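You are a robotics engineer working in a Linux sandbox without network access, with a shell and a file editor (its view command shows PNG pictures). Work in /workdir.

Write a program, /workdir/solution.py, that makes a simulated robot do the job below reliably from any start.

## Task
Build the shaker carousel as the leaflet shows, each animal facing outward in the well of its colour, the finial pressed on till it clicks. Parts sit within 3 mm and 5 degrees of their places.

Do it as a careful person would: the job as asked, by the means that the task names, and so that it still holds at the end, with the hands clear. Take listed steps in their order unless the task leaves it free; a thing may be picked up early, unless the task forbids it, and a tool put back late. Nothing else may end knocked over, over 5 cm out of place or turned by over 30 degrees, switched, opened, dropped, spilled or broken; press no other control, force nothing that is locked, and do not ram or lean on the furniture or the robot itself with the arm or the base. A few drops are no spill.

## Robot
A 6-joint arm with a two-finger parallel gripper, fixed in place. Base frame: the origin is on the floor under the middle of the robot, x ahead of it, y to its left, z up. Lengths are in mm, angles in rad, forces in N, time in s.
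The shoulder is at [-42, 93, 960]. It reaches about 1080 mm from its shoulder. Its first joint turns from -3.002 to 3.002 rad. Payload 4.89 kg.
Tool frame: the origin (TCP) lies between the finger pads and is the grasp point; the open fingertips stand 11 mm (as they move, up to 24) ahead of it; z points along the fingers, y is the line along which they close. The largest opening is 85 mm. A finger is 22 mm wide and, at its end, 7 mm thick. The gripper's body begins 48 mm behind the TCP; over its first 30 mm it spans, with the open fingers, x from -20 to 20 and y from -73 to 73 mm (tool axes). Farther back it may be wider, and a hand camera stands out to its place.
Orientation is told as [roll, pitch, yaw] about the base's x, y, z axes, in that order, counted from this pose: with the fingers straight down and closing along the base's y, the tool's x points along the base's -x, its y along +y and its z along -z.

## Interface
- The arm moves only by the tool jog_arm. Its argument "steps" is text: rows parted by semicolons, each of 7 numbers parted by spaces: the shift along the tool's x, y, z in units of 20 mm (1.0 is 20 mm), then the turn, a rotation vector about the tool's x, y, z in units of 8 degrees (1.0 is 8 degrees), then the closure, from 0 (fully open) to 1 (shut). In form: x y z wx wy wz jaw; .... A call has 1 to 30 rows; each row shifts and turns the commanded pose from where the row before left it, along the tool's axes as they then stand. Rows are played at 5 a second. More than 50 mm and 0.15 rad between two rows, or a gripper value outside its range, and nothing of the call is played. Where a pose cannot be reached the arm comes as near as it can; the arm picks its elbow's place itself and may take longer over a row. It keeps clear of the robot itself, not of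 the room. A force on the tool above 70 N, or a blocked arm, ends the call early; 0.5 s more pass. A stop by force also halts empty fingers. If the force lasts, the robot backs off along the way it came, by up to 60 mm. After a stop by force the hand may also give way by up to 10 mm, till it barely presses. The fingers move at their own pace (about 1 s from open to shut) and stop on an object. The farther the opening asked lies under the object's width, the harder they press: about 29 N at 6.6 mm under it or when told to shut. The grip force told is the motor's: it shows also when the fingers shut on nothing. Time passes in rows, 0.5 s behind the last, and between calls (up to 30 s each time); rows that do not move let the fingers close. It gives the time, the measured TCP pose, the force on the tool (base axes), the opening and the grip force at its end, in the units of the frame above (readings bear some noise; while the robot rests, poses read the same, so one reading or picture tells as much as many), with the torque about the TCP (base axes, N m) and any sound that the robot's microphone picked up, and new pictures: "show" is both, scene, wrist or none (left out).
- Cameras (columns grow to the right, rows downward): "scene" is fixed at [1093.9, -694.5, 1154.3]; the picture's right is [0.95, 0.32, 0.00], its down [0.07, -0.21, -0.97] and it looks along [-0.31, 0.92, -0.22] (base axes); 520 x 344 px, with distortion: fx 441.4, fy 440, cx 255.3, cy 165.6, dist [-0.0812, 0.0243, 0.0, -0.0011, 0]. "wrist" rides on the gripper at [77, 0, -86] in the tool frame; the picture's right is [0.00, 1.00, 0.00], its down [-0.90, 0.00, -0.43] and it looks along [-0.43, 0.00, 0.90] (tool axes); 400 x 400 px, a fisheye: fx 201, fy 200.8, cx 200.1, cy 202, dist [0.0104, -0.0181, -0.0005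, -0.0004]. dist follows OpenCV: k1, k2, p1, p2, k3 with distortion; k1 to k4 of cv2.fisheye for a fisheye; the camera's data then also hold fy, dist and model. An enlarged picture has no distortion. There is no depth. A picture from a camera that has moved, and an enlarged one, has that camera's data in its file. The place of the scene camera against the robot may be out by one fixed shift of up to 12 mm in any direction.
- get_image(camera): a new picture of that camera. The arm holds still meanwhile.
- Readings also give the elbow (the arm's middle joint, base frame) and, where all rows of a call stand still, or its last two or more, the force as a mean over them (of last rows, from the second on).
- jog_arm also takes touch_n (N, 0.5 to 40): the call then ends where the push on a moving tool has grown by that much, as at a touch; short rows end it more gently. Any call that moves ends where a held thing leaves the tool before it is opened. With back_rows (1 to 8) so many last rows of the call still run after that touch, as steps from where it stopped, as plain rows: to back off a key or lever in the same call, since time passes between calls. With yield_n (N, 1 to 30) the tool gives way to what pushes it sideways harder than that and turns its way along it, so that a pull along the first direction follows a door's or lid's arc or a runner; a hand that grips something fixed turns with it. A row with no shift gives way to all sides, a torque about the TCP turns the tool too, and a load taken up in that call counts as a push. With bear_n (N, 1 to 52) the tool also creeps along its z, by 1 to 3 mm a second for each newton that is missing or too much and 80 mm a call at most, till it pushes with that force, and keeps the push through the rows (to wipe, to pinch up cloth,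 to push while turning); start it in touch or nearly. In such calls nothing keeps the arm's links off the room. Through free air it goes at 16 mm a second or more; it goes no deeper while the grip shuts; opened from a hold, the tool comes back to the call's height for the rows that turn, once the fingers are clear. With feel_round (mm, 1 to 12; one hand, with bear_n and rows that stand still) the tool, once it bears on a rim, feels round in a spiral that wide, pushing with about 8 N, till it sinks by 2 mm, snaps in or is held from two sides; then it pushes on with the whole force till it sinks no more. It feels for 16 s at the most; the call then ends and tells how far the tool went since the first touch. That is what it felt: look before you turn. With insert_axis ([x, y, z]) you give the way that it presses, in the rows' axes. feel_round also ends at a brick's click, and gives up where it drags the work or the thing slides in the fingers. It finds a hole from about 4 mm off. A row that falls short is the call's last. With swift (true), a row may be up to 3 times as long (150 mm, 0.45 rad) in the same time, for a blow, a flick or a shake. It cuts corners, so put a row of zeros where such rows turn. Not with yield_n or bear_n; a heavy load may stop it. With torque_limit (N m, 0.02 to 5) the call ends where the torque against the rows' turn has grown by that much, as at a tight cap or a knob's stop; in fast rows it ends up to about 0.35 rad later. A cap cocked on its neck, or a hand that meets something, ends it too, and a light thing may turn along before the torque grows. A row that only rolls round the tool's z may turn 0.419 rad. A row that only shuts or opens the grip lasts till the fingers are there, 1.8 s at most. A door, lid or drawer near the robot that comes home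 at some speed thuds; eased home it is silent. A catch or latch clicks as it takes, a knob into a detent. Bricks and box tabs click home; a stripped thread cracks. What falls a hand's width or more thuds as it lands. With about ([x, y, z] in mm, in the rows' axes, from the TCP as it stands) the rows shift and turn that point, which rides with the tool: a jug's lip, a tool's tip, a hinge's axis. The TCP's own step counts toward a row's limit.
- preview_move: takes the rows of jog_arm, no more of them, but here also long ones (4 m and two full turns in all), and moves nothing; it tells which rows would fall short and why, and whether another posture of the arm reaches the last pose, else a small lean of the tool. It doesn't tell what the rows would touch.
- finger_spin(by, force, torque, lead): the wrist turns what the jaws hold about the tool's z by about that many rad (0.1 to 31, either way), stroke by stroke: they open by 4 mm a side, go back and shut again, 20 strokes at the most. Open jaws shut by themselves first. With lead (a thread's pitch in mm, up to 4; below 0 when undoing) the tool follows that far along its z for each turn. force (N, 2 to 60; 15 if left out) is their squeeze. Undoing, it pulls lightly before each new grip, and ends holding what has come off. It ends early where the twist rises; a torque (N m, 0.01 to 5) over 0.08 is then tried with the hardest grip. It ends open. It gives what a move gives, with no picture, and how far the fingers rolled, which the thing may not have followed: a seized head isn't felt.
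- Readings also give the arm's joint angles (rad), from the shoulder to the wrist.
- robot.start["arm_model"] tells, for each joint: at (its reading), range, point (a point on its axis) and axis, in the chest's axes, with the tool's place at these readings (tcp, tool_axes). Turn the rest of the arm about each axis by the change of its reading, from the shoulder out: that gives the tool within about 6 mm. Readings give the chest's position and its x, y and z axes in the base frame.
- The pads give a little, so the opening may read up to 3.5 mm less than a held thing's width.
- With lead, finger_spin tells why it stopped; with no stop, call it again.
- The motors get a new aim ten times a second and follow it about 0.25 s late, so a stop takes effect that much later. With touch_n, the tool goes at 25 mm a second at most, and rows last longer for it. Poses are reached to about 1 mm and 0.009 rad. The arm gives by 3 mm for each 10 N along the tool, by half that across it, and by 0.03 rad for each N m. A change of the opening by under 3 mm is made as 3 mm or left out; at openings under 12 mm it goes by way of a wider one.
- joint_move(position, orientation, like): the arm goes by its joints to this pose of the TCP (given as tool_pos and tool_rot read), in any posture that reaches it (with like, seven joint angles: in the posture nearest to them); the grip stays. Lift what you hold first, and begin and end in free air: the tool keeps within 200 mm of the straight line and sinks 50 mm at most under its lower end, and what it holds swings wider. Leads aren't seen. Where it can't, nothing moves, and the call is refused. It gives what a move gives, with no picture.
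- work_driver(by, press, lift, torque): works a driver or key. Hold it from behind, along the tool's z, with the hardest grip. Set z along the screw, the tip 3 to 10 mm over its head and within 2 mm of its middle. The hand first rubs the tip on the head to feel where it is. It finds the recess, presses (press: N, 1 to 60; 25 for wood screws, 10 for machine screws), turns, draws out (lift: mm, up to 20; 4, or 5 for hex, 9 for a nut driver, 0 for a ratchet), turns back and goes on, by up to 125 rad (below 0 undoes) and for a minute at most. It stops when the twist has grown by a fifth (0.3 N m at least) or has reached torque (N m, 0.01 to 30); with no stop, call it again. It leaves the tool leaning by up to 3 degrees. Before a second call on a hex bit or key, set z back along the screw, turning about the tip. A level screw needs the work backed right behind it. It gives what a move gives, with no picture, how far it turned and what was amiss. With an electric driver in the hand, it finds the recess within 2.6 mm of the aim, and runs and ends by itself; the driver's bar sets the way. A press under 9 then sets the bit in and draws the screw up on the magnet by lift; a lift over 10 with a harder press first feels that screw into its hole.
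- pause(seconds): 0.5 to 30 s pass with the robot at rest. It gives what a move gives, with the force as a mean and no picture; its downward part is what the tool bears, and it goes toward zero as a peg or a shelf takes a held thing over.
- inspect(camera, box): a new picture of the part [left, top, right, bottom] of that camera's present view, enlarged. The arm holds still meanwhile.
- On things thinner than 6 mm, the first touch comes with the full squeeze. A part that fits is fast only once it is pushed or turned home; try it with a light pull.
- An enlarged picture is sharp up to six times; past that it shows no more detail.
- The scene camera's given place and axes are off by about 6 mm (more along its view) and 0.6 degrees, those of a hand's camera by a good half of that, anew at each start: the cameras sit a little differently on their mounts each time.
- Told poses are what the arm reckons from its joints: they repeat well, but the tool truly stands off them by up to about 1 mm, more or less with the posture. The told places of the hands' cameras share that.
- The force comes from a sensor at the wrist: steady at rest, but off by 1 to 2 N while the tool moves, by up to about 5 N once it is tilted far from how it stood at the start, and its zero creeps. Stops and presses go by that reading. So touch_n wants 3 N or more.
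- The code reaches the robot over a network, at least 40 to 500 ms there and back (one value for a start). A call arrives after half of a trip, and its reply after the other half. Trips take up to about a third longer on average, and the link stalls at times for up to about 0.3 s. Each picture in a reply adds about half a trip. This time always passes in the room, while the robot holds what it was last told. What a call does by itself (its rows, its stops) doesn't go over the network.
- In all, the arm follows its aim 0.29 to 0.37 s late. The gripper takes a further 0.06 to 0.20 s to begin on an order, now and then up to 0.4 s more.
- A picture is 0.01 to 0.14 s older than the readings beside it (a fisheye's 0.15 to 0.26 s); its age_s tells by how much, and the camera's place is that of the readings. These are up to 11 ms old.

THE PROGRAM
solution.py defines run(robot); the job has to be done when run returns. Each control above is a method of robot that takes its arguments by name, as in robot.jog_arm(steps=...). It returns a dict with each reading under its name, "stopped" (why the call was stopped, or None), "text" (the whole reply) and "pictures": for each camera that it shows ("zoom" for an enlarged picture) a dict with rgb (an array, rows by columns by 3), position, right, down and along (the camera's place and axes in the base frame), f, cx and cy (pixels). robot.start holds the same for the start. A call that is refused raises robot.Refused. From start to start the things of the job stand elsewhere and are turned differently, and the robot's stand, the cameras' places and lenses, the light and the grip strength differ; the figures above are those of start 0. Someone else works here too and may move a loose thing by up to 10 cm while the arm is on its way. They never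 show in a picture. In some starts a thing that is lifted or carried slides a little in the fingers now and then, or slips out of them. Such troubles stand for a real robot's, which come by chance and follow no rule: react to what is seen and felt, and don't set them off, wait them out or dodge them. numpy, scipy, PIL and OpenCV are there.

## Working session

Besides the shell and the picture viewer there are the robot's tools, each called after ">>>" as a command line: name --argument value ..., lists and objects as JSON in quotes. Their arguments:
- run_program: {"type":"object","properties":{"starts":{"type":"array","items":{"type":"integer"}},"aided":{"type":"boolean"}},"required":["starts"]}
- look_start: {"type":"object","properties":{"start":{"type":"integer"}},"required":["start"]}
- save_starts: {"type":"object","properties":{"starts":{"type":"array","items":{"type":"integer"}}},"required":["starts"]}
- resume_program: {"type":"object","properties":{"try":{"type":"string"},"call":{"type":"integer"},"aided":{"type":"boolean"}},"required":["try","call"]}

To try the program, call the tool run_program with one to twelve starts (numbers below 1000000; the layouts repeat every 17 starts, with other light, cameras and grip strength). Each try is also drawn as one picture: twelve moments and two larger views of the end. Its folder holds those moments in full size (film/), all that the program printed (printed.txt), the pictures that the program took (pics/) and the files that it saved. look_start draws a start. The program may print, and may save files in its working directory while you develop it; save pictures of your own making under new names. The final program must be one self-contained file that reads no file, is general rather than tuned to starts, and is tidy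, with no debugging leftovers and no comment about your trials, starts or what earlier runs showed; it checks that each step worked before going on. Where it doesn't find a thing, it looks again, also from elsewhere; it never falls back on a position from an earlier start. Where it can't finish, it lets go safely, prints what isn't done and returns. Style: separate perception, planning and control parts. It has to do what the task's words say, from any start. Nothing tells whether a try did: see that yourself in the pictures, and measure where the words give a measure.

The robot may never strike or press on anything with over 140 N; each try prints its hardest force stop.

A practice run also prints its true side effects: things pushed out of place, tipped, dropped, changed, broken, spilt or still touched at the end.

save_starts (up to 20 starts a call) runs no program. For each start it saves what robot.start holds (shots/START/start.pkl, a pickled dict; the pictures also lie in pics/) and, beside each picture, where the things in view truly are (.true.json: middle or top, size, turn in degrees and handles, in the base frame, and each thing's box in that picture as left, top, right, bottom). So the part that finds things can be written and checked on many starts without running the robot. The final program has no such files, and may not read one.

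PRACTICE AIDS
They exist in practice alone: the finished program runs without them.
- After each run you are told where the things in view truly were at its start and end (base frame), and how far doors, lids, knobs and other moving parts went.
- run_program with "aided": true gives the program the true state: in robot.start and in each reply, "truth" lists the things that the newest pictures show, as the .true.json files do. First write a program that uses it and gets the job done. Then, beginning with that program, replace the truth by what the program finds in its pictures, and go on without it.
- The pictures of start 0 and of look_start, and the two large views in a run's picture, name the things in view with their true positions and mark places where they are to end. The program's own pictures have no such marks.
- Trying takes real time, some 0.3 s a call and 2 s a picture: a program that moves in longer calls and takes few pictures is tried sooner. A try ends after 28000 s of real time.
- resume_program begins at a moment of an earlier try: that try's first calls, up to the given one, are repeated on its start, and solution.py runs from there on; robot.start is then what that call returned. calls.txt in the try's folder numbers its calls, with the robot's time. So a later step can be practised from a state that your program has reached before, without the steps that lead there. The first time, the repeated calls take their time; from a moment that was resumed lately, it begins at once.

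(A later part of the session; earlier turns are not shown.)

```bash
cd /workdir; sed -n 1420,1900p solution.py
```

```text
            drop = 0
            while pose[2, 3] - drop - 8 > limit and self.linkage.reaches(raised(pose, -drop - 8), 0.2):
                gap, height = self.clearances(raised(pose, -drop - 8), opening, points, load)
                if gap < 14 or height < 25:
                    break
                drop += 8
            return drop

        drops = ndimage.minimum_filter1d([room_below(pose) for pose in path], 5)
        return [raised(pose, -drop) for pose, drop in zip(path, drops)]

    def viewpoint(self, part, margin, tool, mount, opening, load=None, unlike=None):
        """A tool pose near the present one for a slanting, open view of a part, from another side than unlike."""
        shape, pose, screens = part.shape, self.bench.poses[part], self.bench.screens(part)
        middle, points = apply(pose, shape.middle), self.bench.obstacles()
        bearing, roll = self.linkage.bearing(middle), self.linkage.solve(tool).roll
        candidates = []
        for yaw, lean, slant, farther in product(np.linspace(-2.8, 2.8, 13), (0, 0.25, 0.5, 0.75),
                                                 (0.4, -0.2, -0.4) if load else (0.4,), (0, 50, 110, 180)):
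            axes = tool_axes(bearing + yaw, lean)
            ray = axes @ [-np.sin(slant), 0, np.cos(slant)]
            eye = middle - (190 + 0.7 * (shape.reach + margin) + farther) * ray
            cost = 0.1 * abs(yaw + roll) + 2 * abs(lean + slant - 0.68) + farther / 150
            if unlike is not None:
                cost += 3 * max(ray @ unit(middle - unlike) - 0.7, 0) / 0.3
            candidates.append((cost, frame(eye - axes @ mount[:3, 3], axes), eye))
        best, best_cost = None, np.inf
        for cost, candidate, eye in sorted(candidates, key=lambda entry: entry[0]):
            if cost >= best_cost:
                break
            if self.is_free(candidate, opening, points, load):
                outline = apply(pose, shape.outline(apply(inverse(pose), eye))[0])[::2]
                blinds = [(hand(opening), candidate)] + ([(load.part.shape, candidate @ load.pose)] if load else [])
                beside = unit(outline - eye) @ (candidate @ mount)[:3, 2] < np.cos(0.95)
                cost += 8 * np.mean(beside | hidden(outline, eye, blinds + screens))
                if cost < best_cost:
                    best, best_cost = candidate, cost
        return best

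    def crowding(self, tool, opening, firm, others, rise):
        """The cost of going straight down to a tool pose: infinite where the hand would touch something."""
        if not (self.linkage.reaches(tool) and self.linkage.reaches(raised(tool, rise))):
            return np.inf
        if any(min(self.clearances(raised(tool, step), opening, firm)) < 1 for step in (0, 10, 22, 40)):
            return np.inf
        gap = min(self.clearances(raised(tool, step), opening, others)[0] for step in (0, 20, 45))
        return np.inf if gap < 3 else max(12 - gap, 0) ** 2 / 25

    def floor(self, part):
        """The level above which the fingertips stay at a part: on a tray, that of the wells' rims."""
        ground = self.bench.ground(part)
        lies_on_disc = ground > self.bench.height and not is_upright(self.bench.poses[part])
        return ground + lies_on_disc * (WELL_RIM - WELL_FLOOR)

    def grasps(self, part):
        """Grasps by which a part can be held upright: cost, tool pose in the part's frame, and width."""
        pose, ground, found = self.bench.poses[part], self.floor(part), []
        for direction, lean in product(np.arange(48) * np.pi / 24, np.union1d(self.LEANS, -self.LEANS)):
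            axes = pose[:3, :3] @ tool_axes(direction, lean)
            slant = np.arccos(np.clip(-axes[2, 2], -1, 1))
            if abs(axes[2, 1]) < 0.07 + (tilt_of(pose) if is_upright(pose) else 0) and slant < 1.6:
                grasp = grasp_on(part, pose, direction, lean, ground)
                if grasp is not None and self.linkage.reaches(pose @ grasp):
                    cost = 2 * abs(lean) + 2 * slant + 0.1 * abs(self.linkage.solve(pose @ grasp).roll)
                    if part.is_animal:
                        cost += 4 * abs(np.sin(direction)) + 0.3 * (1 + np.cos(direction))
                    found.append((cost, grasp, part.width(direction)))
        return found

    def pinches(self, part):
        """Grasps of a lying part, across it or from end to end, that only serve to lay it elsewhere."""
        pose, ground, found = self.bench.poses[part], self.floor(part), []
        heights = [np.mean(part.grip[:2])] + ([32, 12] if part in (THICK_COLUMN, THIN_COLUMN) else [])
        holds = [(rank, height, part.grip[2], 0) for rank, height in enumerate(heights)]
        holds += [(3, part.shape.middle[2], part.shape.height, np.pi / 2)]
        leans = np.union1d(self.LEANS[:-2], -self.LEANS[:-2])
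        for (cost, height, width, yaw), flip, lean in product(holds, (0, np.pi), leans):
            tool = pinch_at(apply(pose, height * UP), width, azimuth(pose[:3, 2]) + yaw + flip, lean, ground)
            if tool is not None and width < FULL_OPENING - 11 and self.linkage.reaches(tool):
                cost += 2 * abs(lean) + 0.1 * abs(self.linkage.solve(tool).roll)
                found.append((cost, inverse(pose) @ tool, width))
        return found

    def surroundings(self, part, base):
        """Points that the hand may come very close to, and points that it keeps clear of."""
        firm = [other for other in self.bench.poses if other is base or other.is_disc and other is not part]
        return self.bench.points(firm), self.bench.obstacles(part, *firm)

    def best_goal(self, part, transfer, target, roll, limit=np.inf):
        """The best of a target's goals for a grasp and the wrist's present roll, with its cost, if below the limit."""
        options, best = [], None
        for cost, goal in target.goals:
            posture = self.linkage.solve(goal @ transfer.grasp)
            if posture.room > 1:
                strain = 0.3 * abs(posture.bend - np.pi / 2) + 25 * max(abs(posture.roll) - 2.85, 0)
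                options.append((cost + strain + 0.1 * abs(posture.roll - roll), goal))
        around = self.surroundings(part, target.base) if options else None
        for cost, goal in sorted(options, key=lambda entry: entry[0]):
            if cost >= limit:
                break
            cost += self.crowding(goal @ transfer.grasp, transfer.opening, *around, part.lead_in + 30)
            if cost < limit:
                best, limit = goal, cost
        return best, limit

    def transfer(self, part, target):
        """The best way to take a part so that it can be put at the target, or None."""
        pose, best, best_cost = self.bench.poses[part], None, np.inf
        if self.bench.over(part):
            return None
        around = self.surroundings(part, None if is_upright(pose) else part)
        grasps = self.grasps(part) if all(is_upright(goal) for _, goal in target.goals) else self.pinches(part)
        for cost, grasp, width in sorted(grasps, key=lambda entry: entry[0]):
            if cost >= best_cost:
                break
            if -grasp[2, 2] < np.cos(target.steepest) or any(is_near(pose @ grasp, tool) for tool in self.failures):
                continue
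            extra, opening = min((self.crowding(pose @ grasp, opening, *around, 60) + extra, opening)
                                 for opening, extra in ((min(round(width + 16), 85), 0), (round(width + 9), 1)))
            if cost + extra < best_cost:
                transfer, roll = Transfer(grasp, opening), self.linkage.solve(pose @ grasp).roll
                goal, rest = self.best_goal(part, transfer, target, roll, best_cost - cost - extra)
                if goal is not None:
                    best, best_cost = transfer, cost + extra + rest
        return best

    def seat_of(self, part):
        turns = 1 if part.is_animal or part is SMALL_TRAY else 8 if part is CANOPY else 16
        goals = [(0, pose) for pose in spun(self.bench.seat(part), *np.arange(turns) * 2 * np.pi / turns)]
        return Target(goals, part.carrier, 0.55 if part.is_animal else 1.6 if part is FINIAL else 1.05)

    def room_gauge(self, part):
        """A function for how far points are, seen from above, from the carousel and from all else but a part."""
        others, axis = cKDTree(self.bench.obstacles(part)[:, :2]), self.bench.poses[FOOT][:2, 3]
        return lambda points: np.minimum(others.query(points[..., :2])[0],
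                                         norm(points[..., :2] - axis) - LARGE_TRAY.shape.radius)

    def parking_for(self, part, near, attitude=np.eye(4)):
        """Free places on the table; if possible well within reach, away from the carousel, not under the arm when
        it stretches out for a far part, and close to a point.
        A part that has to lie there lies across the arm's reach, with room for a leaning hand beyond its top."""
        chart, room_at = self.bench.chart, self.room_gauge(part)
        radius, places = norm(apply(attitude, part.shape.skin)[:, :2]).max(), chart.places[::8, ::8].reshape(-1, 3)
        room, inland = room_at(places) - radius, chart.inland(places) - radius
        shortfalls = [18 - room, 30 - inland, (85 - room) / 15, (np.abs(self.linkage.radius(places) - 655) - 135) / 5]
        for far in (pose[:3, 3] for other, pose in self.bench.poses.items() if other is not part):
            if self.linkage.radius(far) > 950:
                shortfalls.append(5 - np.abs((places - far) @ heading(self.linkage.bearing(far) + np.pi / 2)) / 45)
        costs = norm((places - near)[:, :2]) / 200 + np.maximum(shortfalls, 0).sum(0)
        free = np.flatnonzero(np.minimum(room, inland) > (5 if part.is_disc else 15))
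        goals = []
        for index, yaw in product(free[np.argsort(costs[free])[:120:4]], np.arange(12) * np.pi / 6):
            cost, goal = costs[index], standing(places[index], yaw) @ attitude
            if not is_upright(goal):
                cost += 2 * abs(goal[:3, 2] @ heading(self.linkage.bearing(places[index])))
                cost += np.maximum(90 - room_at(apply(goal, np.outer([100, 180], UP))), 0).sum() / 20
            goals.append((cost, goal))
        return Target(goals)

    def shove(self, part):
        """For a part on the table that cannot be taken where it is: the tool's poses before and after the shut
        fingers have pushed it into the open, or closer. None if there is no such way."""
        bench, room_at = self.bench, self.room_gauge(part)
        own, place = bench.points([part]), place_of(part, bench.poses[part])
        others, everything = bench.obstacles(part), bench.obstacles()

        def merit(point):
            return min(room_at(point), bench.chart.inland(point) - 30, 70) - max(self.linkage.radius(point) - 800, 0)

        to_carousel, options = (bench.poses[FOOT][:3, 3] - place)[:2], []
        towards = azimuth(to_carousel) if norm(to_carousel) < 180 else self.linkage.bearing(place)
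        for way in map(heading, np.arange(36) * np.pi / 18):
            gain = merit(place + self.SHOVE * way) - merit(place)
            if gain > 10 and bench.ground(part) == bench.height and not part.is_disc:
                options += [(lean - gain / 20, way, turn(lean * heading(towards + aside - np.pi / 2)) @ tool_axes(yaw))
                            for lean, aside, yaw in product((0.1, 0.25, 0.5, 0.8, 1.05), (0, -0.8, 0.8),
                                                            towards + np.arange(8) * np.pi / 4)]
        for _, way, axes in sorted(options, key=lambda option: option[0]):
            tip = place - (((place - own) @ way).max() + 22) * way
            first = frame(tip - fingertip(0) * axes[:, 2] * [1, 1, 0] + (3 - (hand(0).skin @ axes[2]).min()) * UP, axes)
            push = [shifted(first, step * way) for step in np.linspace(0, self.SHOVE + 12, 7)]
            checks = [*product([first, *retreat(first)], [everything]), *product(push + retreat(push[-1]), [others])]
            if not any(is_near(first, tool) for tool in self.failures) and all(
                    self.linkage.reaches(tool) and min(self.clearances(tool, 0, near)) > 2 for tool, near in checks):
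                return first, push[-1]
        return None

    def in_the_way(self, part):
        """The loose parts that have fallen on the carousel, stand where a part has to come down, or lie where it
        would box them in."""
        def intrudes(other):
            points = apply(inverse(self.bench.seat(part)), self.bench.points([other]))
            if part is LARGE_TRAY and not is_upright(self.bench.poses[other]):
                return norm(points[:, :2]).min() < part.shape.radius + 65
            return np.any((norm(points[:, :2]) < part.shape.radius + 7) & (points[:, 2] > -7))

        return [other for other in self.bench.loose()
                if other is not part and (self.bench.is_astray(other) or intrudes(other))]

    def blockers(self, part):
        """Of the fewest parts that have to go so that a part can be taken, those that bear nothing; nearest first."""
        bench, pose, built = self.bench, self.bench.poses[part], set(self.bench.built)
        middle, over, choices = apply(pose, part.shape.middle), bench.over(part), []
        movable = {other: bench.points([other]) for other, at in bench.poses.items() if other is not part
                   and (other.is_animal or other not in built or at[2, 3] > bench.ground(part) + 2)}
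        fixed, nothing = bench.obstacles(*movable), np.zeros((0, 3))

        def blocks(other, tool, opening):
            around = (movable[other], nothing) if other.is_disc else (nothing, movable[other])
            return other in over or self.crowding(tool, opening, *around, 60) == np.inf

        grasps = self.grasps(part) + ([] if is_upright(pose) else self.pinches(part))
        for _, grasp, width in sorted(grasps, key=lambda entry: entry[0])[:150]:
            tool, opening = pose @ grasp, round(width + 9)
            if set(over) <= set(movable) and self.crowding(tool, opening, fixed, nothing, 60) < np.inf:
                direct = [other for other in movable if blocks(other, tool, opening)]
                choices.append(set(direct).union(*map(bench.riders, direct)))
        fewest = min((choice for choice in choices if choice and FINIAL not in choice & built),
                     key=lambda choice: (len(choice & built), len(choice)), default=[])
        return sorted((other for other in fewest if not bench.riders(other)),
                      key=lambda other: norm(bench.points([other]) - middle).min())


# ======================================================================================================
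# Control
# ======================================================================================================

def pose_of(reading):
    return frame(reading["tool_pos"], Rotation.from_euler("xyz", reading["tool_rot"]).as_matrix() @ FINGERS_DOWN)


class Arm:
    """Moves the tool to poses of the base frame."""

    ROWS_PER_CALL = 30

    def __init__(self, robot):
        self.robot, self.reading = robot, robot.start
        self.aim, self.closure = self.pose, 0.0
        self.has_heard_click = False

    @property
    def pose(self):
        return pose_of(self.reading)

    @property
    def opening(self):
        return self.reading["grip_width"]

    @property
    def is_holding(self):
        return self.closure == 1 and self.opening > 5

    def play(self, rows, **options):
        steps = "; ".join(" ".join(f"{value:.5f}" for value in (*row, self.closure)) for row in rows)
        self.reading = self.robot.jog_arm(steps=steps, **options)
        self.has_heard_click |= bool(re.search(r"heard:.*(snap|click)", self.reading["text"]))
        return not self.reading["stopped"]

    def follow(self, *legs, speed=200.0, rest=0, **options):
        """Goes along the legs, each a list of poses; tells whether it came to the end without being stopped.
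        Rows are relative, so after rows of rest the reckoning starts afresh from the measured pose."""
        path = [self.aim]
        for leg in legs:
            path += self.timed([path[-1], *leg], speed)[len(path) == 1:]
        path += [path[-1]] * rest
        for begin in range(0, len(path) - 1, self.ROWS_PER_CALL):
            piece = path[begin:begin + self.ROWS_PER_CALL + 1]
            steps = [inverse(a) @ b for a, b in zip(piece, piece[1:])]
            rows = [[*step[:3, 3] / 20, *np.degrees(turn_vector(step[:3, :3])) / 8] for step in steps]
            if not self.play(rows, **options) or norm(self.pose[:3, 3] - piece[-1][:3, 3]) > 15:
                self.aim = self.aim_after_stop(piece)
                return False
            self.aim = piece[-1]
        if rest:
            self.aim = self.pose
        return True

    def aim_after_stop(self, path):
        """After a touch the commanded pose stays on its path; after other stops it is the measured one."""
        if "row's line" not in (self.reading["stopped"] or ""):
            return self.pose
        place, choices = self.pose[:3, 3], []
        for first, last in zip(path, path[1:]):
            way = last[:3, 3] - first[:3, 3]
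            choices.append(shifted(first, way * np.clip((place - first[:3, 3]) @ way / (way @ way + 1e-9), 0, 1)))
        return min(choices, key=lambda pose: norm(pose[:3, 3] - place))

    @staticmethod
    def timed(poses, speed):
        """The same path as one pose for each row."""
        turns = [turn_vector(a[:3, :3].T @ b[:3, :3]) for a, b in zip(poses, poses[1:])]
        shifts = np.diff([pose[:3, 3] for pose in poses], axis=0)
        rows = np.maximum(norm(shifts) / (speed / 5), norm(turns) / min(0.14, speed / 600)) + 1e-6
        ends, path = np.append(0, np.cumsum(rows)), []
        for time in np.linspace(0, ends[-1], int(ends[-1]) + 2):
            leg = min(np.searchsorted(ends, time, "right"), len(rows)) - 1
            share = (time - ends[leg]) / rows[leg]
            path.append(frame(poses[leg][:3, 3] + share * shifts[leg], poses[leg][:3, :3] @ turn(share * turns[leg])))
        return path

    def feel_for_hole(self, width):
        """Bears straight down and feels round till what is held sinks in."""
        self.play(np.zeros((10, 6)), bear_n=8, feel_round=width, insert_axis=(-self.aim[2, :3]).tolist())
        self.aim = self.pose

    def set_opening(self, opening):
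        self.closure = float(np.clip(1 - opening / FULL_OPENING, 0, 1))
        self.play(np.zeros((2, 6)))


class Eye:
    """Takes enlarged pictures with the hand's camera."""

    WIDE = [85, 50, 315, 240]

    def __init__(self, robot, arm):
        self.robot, self.arm = robot, arm
        self.fisheye = robot.start["pictures"]["wrist"]
        self.mount = Mount(inverse(arm.pose) @ camera_pose(self.fisheye))

    def picture(self, box):
        picture = self.robot.inspect(camera="wrist", box=[int(round(edge)) for edge in box])["pictures"]["zoom"]
        tool = frame(self.arm.pose[:3, 3], camera_pose(picture)[:3, :3] @ self.mount.told[:3, :3].T)
        return View(picture, tool, self.mount, round(self.arm.opening))

    def wide(self):
        return self.picture(self.WIDE)

    def close_up(self, points, margin):
        """A picture of these points, with a margin round them."""
        seen = apply(inverse(self.arm.pose @ self.mount.pose), points)
        angle = np.minimum(np.arctan2(norm(seen[:, :2]), seen[:, 2]), 1.0)
        pixels = self.fisheye["f"] * angle[:, None] * unit(seen[:, :2]) + [self.fisheye["cx"], self.fisheye["cy"]]
        border = self.fisheye["f"] * margin / np.median(norm(seen))
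        low, high = np.clip([pixels.min(0) - border, pixels.max(0) + border], [30, 5], [370, 275])
        middle, half = (low + high) / 2, np.clip((high - low) / 2, 20, 105)
        return self.picture([*np.maximum(middle - half, 0), *(middle + half)])


class Trouble(Exception):
    """A step has not gone as planned."""


class NoWay(Trouble):
    """The hand cannot get to where it is wanted."""


class Mishap(Trouble):
    """A fall or a knock, which may have upset what is built."""


class Pilot:
    """Takes the hand, and what it holds, along planned routes."""

    def __init__(self, arm, planner):
        self.arm, self.planner, self.load = arm, planner, None

    def travel(self, goal):
        legs = self.planner.route(self.arm.aim, goal, round(self.arm.opening), self.load)
        if legs is None:
            raise NoWay("there is no free way")
        if not self.arm.follow(*legs, speed=130 if self.load else 200, rest=1):
            self.check_load()
            raise Mishap("the arm was stopped on its way")

    def check_load(self):
        """After a stop: do the fingers still close on the load?"""
        if self.load:
            self.arm.set_opening(0)
            if not self.arm.is_holding:
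                part, self.load = self.load.part, None
                self.planner.bench.last_seen[part] = self.arm.pose[:3, 3]
                raise Mishap(f"the {part.name} has slipped out of the fingers")

    def carried(self):
        """The load as a screen, if there is one."""
        return [(self.load.part.shape, self.arm.pose @ self.load.pose)] if self.load else []


# ======================================================================================================
# The job: looking about
# ======================================================================================================

class Scout:
    """Moves the camera about and keeps the record of the bench up to date."""

    SURVEY_HEIGHT = 340.0
    # Round the foot: the hand's yaw and lean, the camera's distance, and the slant of its sight in the hand.
    CALIBRATION_VIEWS = [(2.4, -0.1, 330, 0.45), (1.4, 0.45, 270, 0.35), (0, 0.5, 260, 0.35), (0, -0.3, 380, 0.45),
                         (0, 0, 250, 0.15), (-1.5, 0.45, 270, 0.35), (-2.6, -0.1, 330, 0.45)]

    def __init__(self, pilot, eye, scene):
        self.pilot, self.eye, self.arm = pilot, eye, pilot.arm
        self.planner, self.bench, self.linkage = pilot.planner, pilot.planner.bench, pilot.planner.linkage
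        place, along = np.array(scene["position"]), np.array(scene["along"])
        self.bearing = self.linkage.bearing(place + along * (self.bench.height + 90 - place[2]) / along[2])
        self.sweeps = 0
        self.is_fresh = False           # whether the table was charted since the last part was put in

    def sweep(self):
        """Wide views along the table, both ways from where the scene camera looks, as far as the table goes.
        Each sweep looks from other places than the one before."""
        bench, views = self.bench, []
        self.sweeps += 1
        for way, first in ((1, 0), (-1, 1)):
            for index in range(first, 9):
                bearing = self.bearing + 0.2 * way * index
                place = self.linkage.point(bearing, (820, 690)[(index + self.sweeps) % 2], bench.height)
                tool = frame(place + self.SURVEY_HEIGHT * UP, tool_axes(bearing - np.pi / 2))
                if not self.planner.is_free(tool, round(self.arm.opening), bench.obstacles()):
                    continue
                self.pilot.travel(tool)
                views.append(self.eye.wide())
                if bench.hue is None:
                    bench.hue = commonest_hue(views[0], place, 250)
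                if index > 2 and Sight(views[-1], bench.hue, bench.height, []).labels[..., 0].mean() < 0.2:
                    break
        return views

    def begin(self):
        """Finds the foot, calibrates the camera on it, and finds the other parts."""
        bench = self.bench
        bench.forget(FOOT)
        self.arm.follow([self.planner.aloft(self.arm.aim, bench.height + self.SURVEY_HEIGHT)])
        views = self.sweep()
        bench.draw_chart(views)
        foot = bench.find_disc(FOOT, STANDS + [0, 0, 4, 0, 0, 0])
        if foot is None:
            raise Trouble("the foot is not to be seen")
        bench.poses[FOOT] = foot
        bench.mark_strangers()
        fit = calibrate(self.eye.mount, self.circle_round(foot), foot)
        if fit.support < 0.4:
            self.eye.mount.pose = self.eye.mount.told
            raise Trouble("the views of the foot do not agree")
        bench.poses[FOOT], bench.built, bench.height = fit.pose, [FOOT], fit.pose[2, 3]
        self.take_stock(views)

    def circle_round(self, foot):
        middle, points, views = apply(foot, 20 * UP), self.bench.obstacles(), []
        for yaw, lean, distance, slant in self.CALIBRATION_VIEWS:
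            axes = tool_axes(self.linkage.bearing(middle) + yaw, lean)
            back = axes @ [np.sin(slant), 0, -np.cos(slant)]
            choices = (frame(middle + (distance + farther) * back - axes @ self.eye.mount.told[:3, 3], axes)
                       for farther in (0, 30, 60, -30, -60))
            tool = next((tool for tool in choices if self.planner.is_free(tool, round(self.arm.opening), points)), None)
            if tool is not None:
                self.pilot.travel(tool)
                views.append(self.eye.close_up(apply(foot, FOOT.shape.skin), 15))
        return views

    def take_stock(self, views):
        """Draws the chart anew and finds every loose part whose place is not known."""
        bench, refuted = self.bench, []
        bench.draw_chart(views)
        for part in bench.gone():
            bench.forget(part)
        for _ in range(6):
            bench.guess_places(refuted, self.linkage)
            bench.mark_strangers()
            unseen = [part for part in bench.loose() if part not in bench.views]
            for part in sorted(unseen, key=lambda part: self.linkage.bearing(bench.poses[part][:3, 3])):
                if not self.identify(part):
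                    refuted.append((part, place_of(part, bench.poses.pop(part))))
        bench.mark_strangers()
        self.is_fresh = True

    def look_at(self, part, margin, unlike=None):
        """Goes to where a part is seen well, and takes its picture."""
        tool = self.planner.viewpoint(part, margin, self.arm.aim, self.eye.mount.pose, round(self.arm.opening),
                                      self.pilot.load, unlike)
        if tool is None:
            raise NoWay(f"the {part.name} cannot be looked at")
        self.pilot.travel(tool)
        return self.eye.close_up(self.bench.points([part]), margin)

    def identify(self, part):
        """Takes a close look at a loose part whose place is known roughly; if need be, from a second side.
        Unless it is clearly seen to stand on the table, two looks have to agree."""
        bench, view, guess = self.bench, None, self.bench.poses[part]
```

```bash
cd /workdir; sed -n 1900,2341p solution.py
```

```text
        bench, view, guess = self.bench, None, self.bench.poses[part]
        place = place_of(part, guess)
        for margin in (22, 60):
            try:
                view = self.look_at(part, margin, view and view.eye)
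                fit = bench.identify(part, place, view)
                if fit and not (fit.support > CLEARLY_SEEN and bench.stands_on_table(fit.pose)):
                    bench.poses[part] = fit.pose
                    fit = bench.cross_check(part, fit.pose, [view, self.look_at(part, 22, view.eye)], place[2])
            except NoWay:
                fit = None
            if fit:
                bench.poses[part], bench.views[part] = fit.pose, view
                return True
            bench.poses[part] = guess
        return False

    def find_again(self, part, guess):
        """Finds a loose part that the hand has just moved, or else strikes it from the record."""
        self.bench.poses[part] = guess
        if not self.identify(part):
            self.bench.forget(part)

    def confirm(self, part):
        """From above a loose part: is it still there, and nothing new beside it? Sharpens its pose."""
        bench, pose = self.bench, self.bench.poses[part]
        middle = apply(pose, part.shape.middle)
        view = self.eye.close_up(bench.points([part]), 12 if part.is_disc else 55)
        screens, slack = bench.screens(part), bench.slack(pose)
        fit = track(part.shape, [pose], [], view, screens, slack)
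        fit.pose = bench.grounded(part, fit.pose, view)
        moved = norm(apply(fit.pose, part.shape.middle) - middle)
        if not bench.believes(fit) or moved > 6:
            bench.forget(part)
            raise Trouble(f"the {part.name} is no longer where it was")
        if moved < 3 and part in bench.views:
            both = refine(part.shape, fit.pose, [view, bench.views[part]], screens, slack, (1.5, 1, 0.8, 0.6, 0.6))
            fit = both if both.support > SEEN else fit
        bench.poses[part] = fit.pose
        if not self.is_fresh and bench.shows_intruder(view, middle):
            raise Trouble(f"something has come close to the {part.name}")

    def track_load(self, pose, view):
        """The fit of the load close to a pose; it may have twisted between the pads."""
        part = self.pilot.load.part
        fit = track(part.shape, [pose], [], view, (), IN_HAND)
        twisted = [refine(part.shape, guess, [view], (), IN_HAND)
                   for guess in spun(pose, -0.14, -0.07, 0.07, 0.14) if part.folds]
        return best_of([fit, *(other for other in twisted if other.support > fit.support + 0.03)])

    def holds_as_before(self, view):
        """Whether a picture shows the load just where it was last measured in the fingers."""
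        load = self.pilot.load
        pose = view.tool @ load.pose
        least = max(self.track_load(pose, view).support - 0.05, 0.75 * load.support)
        return view.support(*view.outline(load.part.shape, pose)[1:]) > least

    def measure_load(self):
        """How the held part sits in the fingers: it may have slid down, or swung about the pads."""
        load = self.pilot.load
        view = self.eye.close_up(apply(self.arm.pose @ load.pose, load.part.shape.skin), 10)
        pose, pads = view.tool @ load.pose, apply(view.tool, 10 * UP)
        fit = self.track_load(pose, view)
        if fit.support < 0.85 * load.support:
            turned = spun(pose, -0.35, 0, 0.35) if load.part.is_animal else [fit.pose]
            slid = [raised(turned_about(pose, pads, swing * view.tool[:3, 1]), -drop)
                    for pose, swing, drop in product(turned, np.linspace(-0.45, 0.45, 7), (0, 4, 8, 13, 19, 26))]
            found = search(load.part.shape, slid, view, (), 5, IN_HAND * [1, 1, 2, 1, 1, 1], 8)
            fit = best_of([fit, found, self.track_load(found.pose, view)])
        if fit.support < GLIMPSED:
            raise Trouble(f"the {load.part.name} does not sit right in the fingers")
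        load.pose, load.support = inverse(view.tool) @ fit.pose, fit.support
        if not load.is_secure:
            raise Trouble(f"the {load.part.name} has slid down in the fingers")

    def measure_built(self, part, view):
        """Measures a part of the stack anew; tells whether it was seen."""
        bench, stances = self.bench, self.bench.stances(part)
        turned = spun(stances[-1], -0.25, -0.12, 0.12, 0.25) if part in (LARGE_TRAY, SMALL_TRAY) else []
        fit = track(part.shape, stances, turned, view, bench.screens(part) + self.pilot.carried(), ON_CAROUSEL)
        if fit.support > SEEN:
            bench.update(part, fit.pose)
        return fit.support > SEEN

    def search_built(self, part, view, spread):
        """Searches a picture for a disc of the stack, up to so far from its last place and turned any way."""
        bench, steps, kept = self.bench, np.arange(-spread, spread + 1, 40), dict(self.bench.poses)
        guesses = [pose for x, y in product(steps, steps) if np.hypot(x, y) <= spread
                   for pose in standing_poses(part, bench.stances(part)[0][:3, 3] + [x, y, 0])]
        fit = search(part.shape, guesses, view, self.pilot.carried(), 26, tries=6)
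        bench.update(part, bench.turn_by_colour(part, fit.pose, view))
        if self.measure_built(part, view):
            return True
        bench.poses = kept
        return False

    def find_carousel(self):
        """Finds the carousel within a hand's length of where it was, and how its trays are turned now."""
        trays = [tray for tray in (LARGE_TRAY, SMALL_TRAY) if tray in self.bench.built]
        for part, spread in zip(trays or [FOOT], (120, 0)):
            view = None
            for margin in (20, 20 + spread, 20 + spread, 20 + spread):
                view = self.look_at(part, margin, view and view.eye)
                if self.measure_built(part, view) or self.search_built(part, view, spread):
                    break
            else:
                raise Trouble(f"the {part.name} is not to be seen")

    def preview_guide(self, part):
        """Measures a part's guide from the side, if it will not be seen from over the seat."""
        if part.hides_guide and not self.measure_built(part.guide, self.look_at(part.guide, 15)):
            self.find_carousel()

    def sits_right(self, part, view, degrees):
        """Whether a picture shows a built part in its seat and, if an animal, facing outward within so many degrees."""
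        bench = self.bench
        if part.is_animal:
            self.measure_built(part.carrier, view)
        seat = bench.seat(part)
        likely = spun(seat, yaw_of(inverse(seat) @ bench.poses[part]))
        fit = track(part.shape, likely, [], view, bench.screens(part), ON_CAROUSEL)
        if fit.support < SEEN:
            return False
        bench.poses[part], off = fit.pose, inverse(seat) @ fit.pose
        return norm(off[:3, 3]) < 2.8 and not (part.is_animal and abs(np.degrees(yaw_of(off))) > degrees)

    def finds_seated(self, part, degrees):
        """Looks at a built part, from a second side if need be, to see whether it sits right."""
        view = self.look_at(part, 30)
        return self.sits_right(part, view, degrees) or self.sits_right(part, self.look_at(part, 30, view.eye), degrees)

    def review(self):
        """Looks the carousel over. A shaker that is out of its place no longer counts as built."""
        self.find_carousel()
        for part in [*LOWER_SHAKERS, *UPPER_SHAKERS]:
            if part in self.bench.built and not self.finds_seated(part, 4.8):
                self.bench.built.remove(part)


# ======================================================================================================
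# The job: building
# ======================================================================================================

class Builder:
    """Takes the parts one after another and puts them in their places."""

    HOVER = 18.0                        # over its pin or well, where a load is measured for the last time
    PATIENCE = 10                       # attempts at one part after which the job is given up

    def __init__(self, robot):
        self.bench, self.arm = Bench(USUAL_TABLE_HEIGHT), Arm(robot)
        self.planner = Planner(Linkage(robot.start), self.bench)
        self.pilot, self.eye = Pilot(self.arm, self.planner), Eye(robot, self.arm)
        self.scout = Scout(self.pilot, self.eye, robot.start["pictures"]["scene"])

    def headroom(self, tool, top):
        """How far the hand must rise from a pose to be clear above a height."""
        return top + 15 - apply(tool, hand(round(self.arm.opening)).skin)[:, 2].min()

    def pick(self, part, transfer):
        arm, bench = self.arm, self.bench
        arm.set_opening(transfer.opening)
        tool, top = bench.poses[part] @ transfer.grasp, bench.points([part])[:, 2].max()
        lookout = raised(tool, self.headroom(tool, max(top, bench.height + 100)))
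        self.pilot.travel(self.planner.aloft(lookout, 0))
        self.scout.confirm(part)
        tool = bench.poses[part] @ transfer.grasp
        if not (arm.follow([raised(tool, self.headroom(tool, top))], speed=100)
                and arm.follow([tool], speed=25, touch_n=6)):
            bench.forget(part)
            self.planner.failures.append(tool)
            raise Trouble(f"the fingers met something at the {part.name}")
        arm.set_opening(0)
        pose = bench.poses[part]
        load = Load(part, inverse(arm.pose) @ pose, transfer.opening, shifted(arm.pose, -place_of(part, pose)))
        bench.forget(part)
        if not arm.is_holding:
            self.planner.failures.append(tool)
            raise Trouble(f"the fingers did not close on the {part.name}")
        self.pilot.load = load
        lifted = arm.follow([raised(arm.aim, 30)], speed=50, rest=1)
        if not lifted:
            self.pilot.check_load()
        self.scout.measure_load()
        if not lifted:
            raise Trouble(f"the {part.name} did not come up smoothly")

    def goal_for_load(self, *targets):
        """The best goal of the first of these targets where the load can be put as it is held."""
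        load = self.pilot.load
        roll = self.planner.linkage.solve(self.arm.aim).roll
        for target in targets:
            goal, _ = self.planner.best_goal(load.part, Transfer(inverse(load.pose), load.opening), target, roll)
            if goal is not None:
                return goal
        raise Trouble(f"the {load.part.name} cannot be put there as it is held")

    def line_up(self):
        """Brings the load just over its seat and measures both. Returns the tool's pose for seating it, or
        None if the carousel is not as it was."""
        arm, bench, load, part = self.arm, self.bench, self.pilot.load, self.pilot.load.part
        if self.planner.in_the_way(part):
            raise Trouble(f"something is in the way of the {part.name}")
        twist = inverse(bench.seat(part)) @ self.goal_for_load(self.planner.seat_of(part))
        seated = bench.seat(part) @ twist @ inverse(load.pose)
        camera_below_seat = (bench.seat(part) - seated @ self.eye.mount.pose)[2, 3]
        self.pilot.travel(raised(seated, max(part.lead_in + self.HOVER, camera_below_seat)))
        around = apply(bench.seat(part), (95 if part.guide is FOOT else 50) * circle(12) @ np.eye(3)[:2])
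        view = self.eye.close_up(np.vstack([apply(arm.pose @ load.pose, part.shape.skin), around]), 8)
        if not self.scout.holds_as_before(view):
            self.scout.measure_load()
        if not (part.hides_guide or self.scout.measure_built(part.guide, view)):
            return None
        return bench.seat(part) @ twist @ inverse(load.pose)

    def lower(self, seated):
        """Lowers the load gently towards its seat, till it touches something; tells whether it got there."""
        arm, part = self.arm, self.pilot.load.part
        home = -0.5 if part.is_animal else -2.5
        for height, speed in ((part.lead_in + 4, 25), (max(part.lead_in - 4, home), 5), (3, 15), (home, 5)):
            way = seated[2, 3] + height - arm.aim[2, 3]
            if way < 0 and not arm.follow([raised(arm.aim, way)], speed=speed, touch_n=3.5 if speed < 10 else 4.5):
                self.pilot.check_load()
                break
        return arm.pose[2, 3] - seated[2, 3] < (4.5 if part is FINIAL else 2.8)

    def insert(self, seated, feel):
        """Puts the load on its pin or into its well, feeling for it if it catches; tells whether it went in."""
        arm, part = self.arm, self.pilot.load.part
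        arm.follow([raised(seated, arm.aim[2, 3] - seated[2, 3])], speed=25, touch_n=5)
        if self.lower(seated) or self.lower(seated):
            return True
        if part is FINIAL:
            return self.probe(seated)
        arm.feel_for_hole(feel)
        return self.lower(seated)

    def probe(self, seated):
        """Tries the finial a little to each side of its pin; felt round for, it would swing in the fingers."""
        for aside, ahead in ((0, 1.6), (0, -1.6), (1.6, 0), (-1.6, 0), (0, 3.2), (0, -3.2)):
            beside = shifted(seated, seated[:3, :3] @ [0, aside, ahead] * [1, 1, 0])
            self.arm.follow([raised(self.arm.aim, 4)], [raised(beside, FINIAL.lead_in + 4)], speed=25)
            if self.lower(beside):
                return True
        return False

    def press_finial(self):
        """Presses the finial, which sits on its pin, from above with the shut fingers."""
        arm, top = self.arm, apply(self.bench.poses[FINIAL], FINIAL.shape.height * UP)
        tool = frame(top + fingertip(0) * UP, tool_axes(self.planner.linkage.bearing(top) - np.pi / 2))
        arm.set_opening(0)
        self.pilot.travel(raised(tool, 20))
        arm.follow([raised(tool, -18)], speed=8, touch_n=40)
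        arm.follow([raised(tool, 30)], speed=50)
        arm.set_opening(60)
        if not arm.has_heard_click:
            raise Trouble("the finial has not clicked")

    def let_go(self):
        """Opens the fingers and rises clear of the part."""
        arm, bench, load = self.arm, self.bench, self.pilot.load
        bench.poses[load.part], self.pilot.load = arm.pose @ load.pose, None
        arm.set_opening(load.opening)
        rise = self.headroom(arm.aim, bench.points([load.part])[:, 2].max())
        arm.follow([raised(arm.aim, rise)], speed=60, rest=1)

    def check(self, part):
        """Counts a part as built if it sits right: beyond doubt from above, or else as seen from the side."""
        bench, scout = self.bench, self.scout
        bench.built.append(part)
        seen = part is not FINIAL and scout.sits_right(part, self.eye.close_up(bench.points([part]), 30), 1.2)
        if not (seen or scout.finds_seated(part, 3.0)):
            bench.built.remove(part)
            raise Trouble(f"the {part.name} does not sit right")

    def set_down(self):
        """Stands the load on a free place of the table, or else lays it down as it lay before."""
        arm, load = self.arm, self.pilot.load
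        goal = self.goal_for_load(*(self.planner.parking_for(load.part, arm.pose[:3, 3], attitude)
                                    for attitude in (np.eye(4), load.taken_at @ load.pose)))
        self.pilot.travel(raised(goal @ inverse(load.pose), 40))
        try:
            self.scout.measure_load()
        except Trouble as trouble:
            print(f"Setting it down as it is: {trouble}.")
        tool = goal @ inverse(load.pose)
        if arm.follow([raised(tool, 25)], [raised(tool, 5)], speed=25, touch_n=4):
            arm.follow([raised(tool, -6)], speed=6, touch_n=4)
        self.pilot.check_load()
        self.let_go()
        self.scout.find_again(load.part, goal)

    def park(self, part):
        """Takes a part to a free place, upright if it can be; tells whether there was a way to."""
        pose = self.bench.poses[part]
        place = place_of(part, pose)
        for attitude in (np.eye(4), shifted(pose, -place)):
            transfer = self.planner.transfer(part, self.planner.parking_for(part, place, attitude))
            if transfer:
                self.pick(part, transfer)
                self.set_down()
                return True
        return False

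    def shove(self, part):
        """Pushes a part along the table with the shut fingers; tells whether there was a way to."""
        arm, pose, ends = self.arm, self.bench.poses[part], self.planner.shove(part)
        if ends is None:
            return False
        *way_in, above = retreat(ends[0])
        arm.set_opening(0)
        self.pilot.travel(above)
        if arm.follow(way_in[::-1], ends[:1], speed=25, touch_n=5) and arm.follow(ends[1:], speed=20, touch_n=8):
            pose = shifted(pose, 0.8 * (ends[1] - ends[0])[:3, 3])
        else:
            self.planner.failures.append(ends[0])
        arm.follow(retreat(arm.aim), speed=50, rest=1)
        arm.set_opening(40)
        self.scout.find_again(part, pose)
        return True

    def move_aside(self, part):
        """Gets a part into the open, if need be after the things that keep the hand from it.
        What is built is taken down only if nothing else helps."""
        for _ in STEPS:
            if self.park(part):
                return
            blockers = self.planner.blockers(part)
            if not any(self.park(other) for other in blockers if other in self.bench.loose()):
                if self.shove(part):
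                    return
                self.scout.find_carousel()
                if not any(self.park(other) for other in blockers if other in self.bench.built):
                    break
        raise Trouble(f"the {part.name} cannot be taken")

    def add(self, part):
        """Puts a part in its place, or does what that needs first."""
        planner = self.planner
        if planner.in_the_way(part):
            return self.move_aside(planner.in_the_way(part)[0])
        transfer = planner.transfer(part, planner.seat_of(part))
        if transfer is None:
            return self.move_aside(part)
        self.scout.preview_guide(part)
        self.pick(part, transfer)
        self.arm.has_heard_click = False
        for feel in (4, 6, 8):
            seated = self.line_up()
            if seated is None:
                self.scout.find_carousel()
            elif self.insert(seated, feel):
                break
            else:
                self.arm.follow([raised(self.arm.aim, part.lead_in + self.HOVER)], speed=25)
                self.pilot.check_load()
                self.scout.preview_guide(part)
        else:
            raise Trouble(f"the {part.name} does not go in")
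        if part is FINIAL and not self.arm.has_heard_click:
            self.arm.follow([raised(self.arm.aim, -12)], speed=5, touch_n=30)
        self.let_go()
        self.check(part)
        self.scout.is_fresh = False

    def free_hand(self):
        """After a setback: stands what is held on the table, or opens the fingers and rises."""
        if self.pilot.load and self.arm.is_holding:
            return self.set_down()
        self.pilot.load = None
        self.arm.set_opening(max(self.arm.opening + 12 * self.arm.is_holding, 40))
        self.arm.follow([raised(self.arm.aim, max(self.headroom(self.arm.aim, self.bench.height + 110), 0))], speed=80)

    def recover(self, trouble):
        """Frees the hand and looks at everything again. What has fallen is found before the hand comes near the
        carousel, to see what the fall has upset."""
        self.free_hand()
        if self.bench.built:
            self.scout.take_stock(self.scout.sweep())
            if isinstance(trouble, Mishap):
                self.scout.review()
                self.bench.views.clear()
                self.scout.take_stock(self.scout.sweep())

    def to_do(self):
        return [part for part in PARTS if part not in self.bench.built]

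    def advance(self):
        """Does the next step of the job; tells whether the job is done."""
        part = next(iter(self.to_do()), None)
        if part is FOOT:
            self.scout.begin()
        elif part in self.bench.loose() and not self.bench.missing():
            self.add(part)
        elif part:
            self.scout.take_stock(self.scout.sweep())
            if part not in self.bench.poses:
                raise Trouble(f"the {part.name} is not to be seen")
            self.add(part)
        elif not self.arm.has_heard_click:
            self.press_finial()
        else:
            self.scout.review()
            return not self.to_do()
        return False

    def build(self):
        """Works through the steps, trying again after setbacks; tells whether the job is done."""
        attempts, trouble = Counter(), None
        while attempts[len(self.to_do())] < self.PATIENCE:
            attempts[len(self.to_do())] += 1
            try:
                if trouble:
                    self.recover(trouble)
                    trouble = None
                if self.advance():
                    return True
            except Exception as error:
                print(f"Setback: {error}.")
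                trouble = trouble if isinstance(trouble, Mishap) else error
        return False

    def withdraw(self):
        """Leaves the hand empty, open and high above the table."""
        try:
            if self.pilot.load:
                self.free_hand()
        except Trouble:
            self.arm.follow([raised(self.arm.aim, -300)], speed=25, touch_n=4)
        self.arm.set_opening(self.pilot.load.opening if self.pilot.load else FULL_OPENING)
        self.arm.follow([self.planner.aloft(self.arm.aim, self.bench.height + 400)], speed=100)


def run(robot):
    builder = Builder(robot)
    done = builder.build()
    builder.withdraw()
    if done:
        print("The carousel is built and the finial has clicked.")
    else:
        left = [f"the {part.name}" for part in builder.to_do()] or ["the finial's click and the last check"]
        print(f"Not done: {', '.join(left)}.")
```

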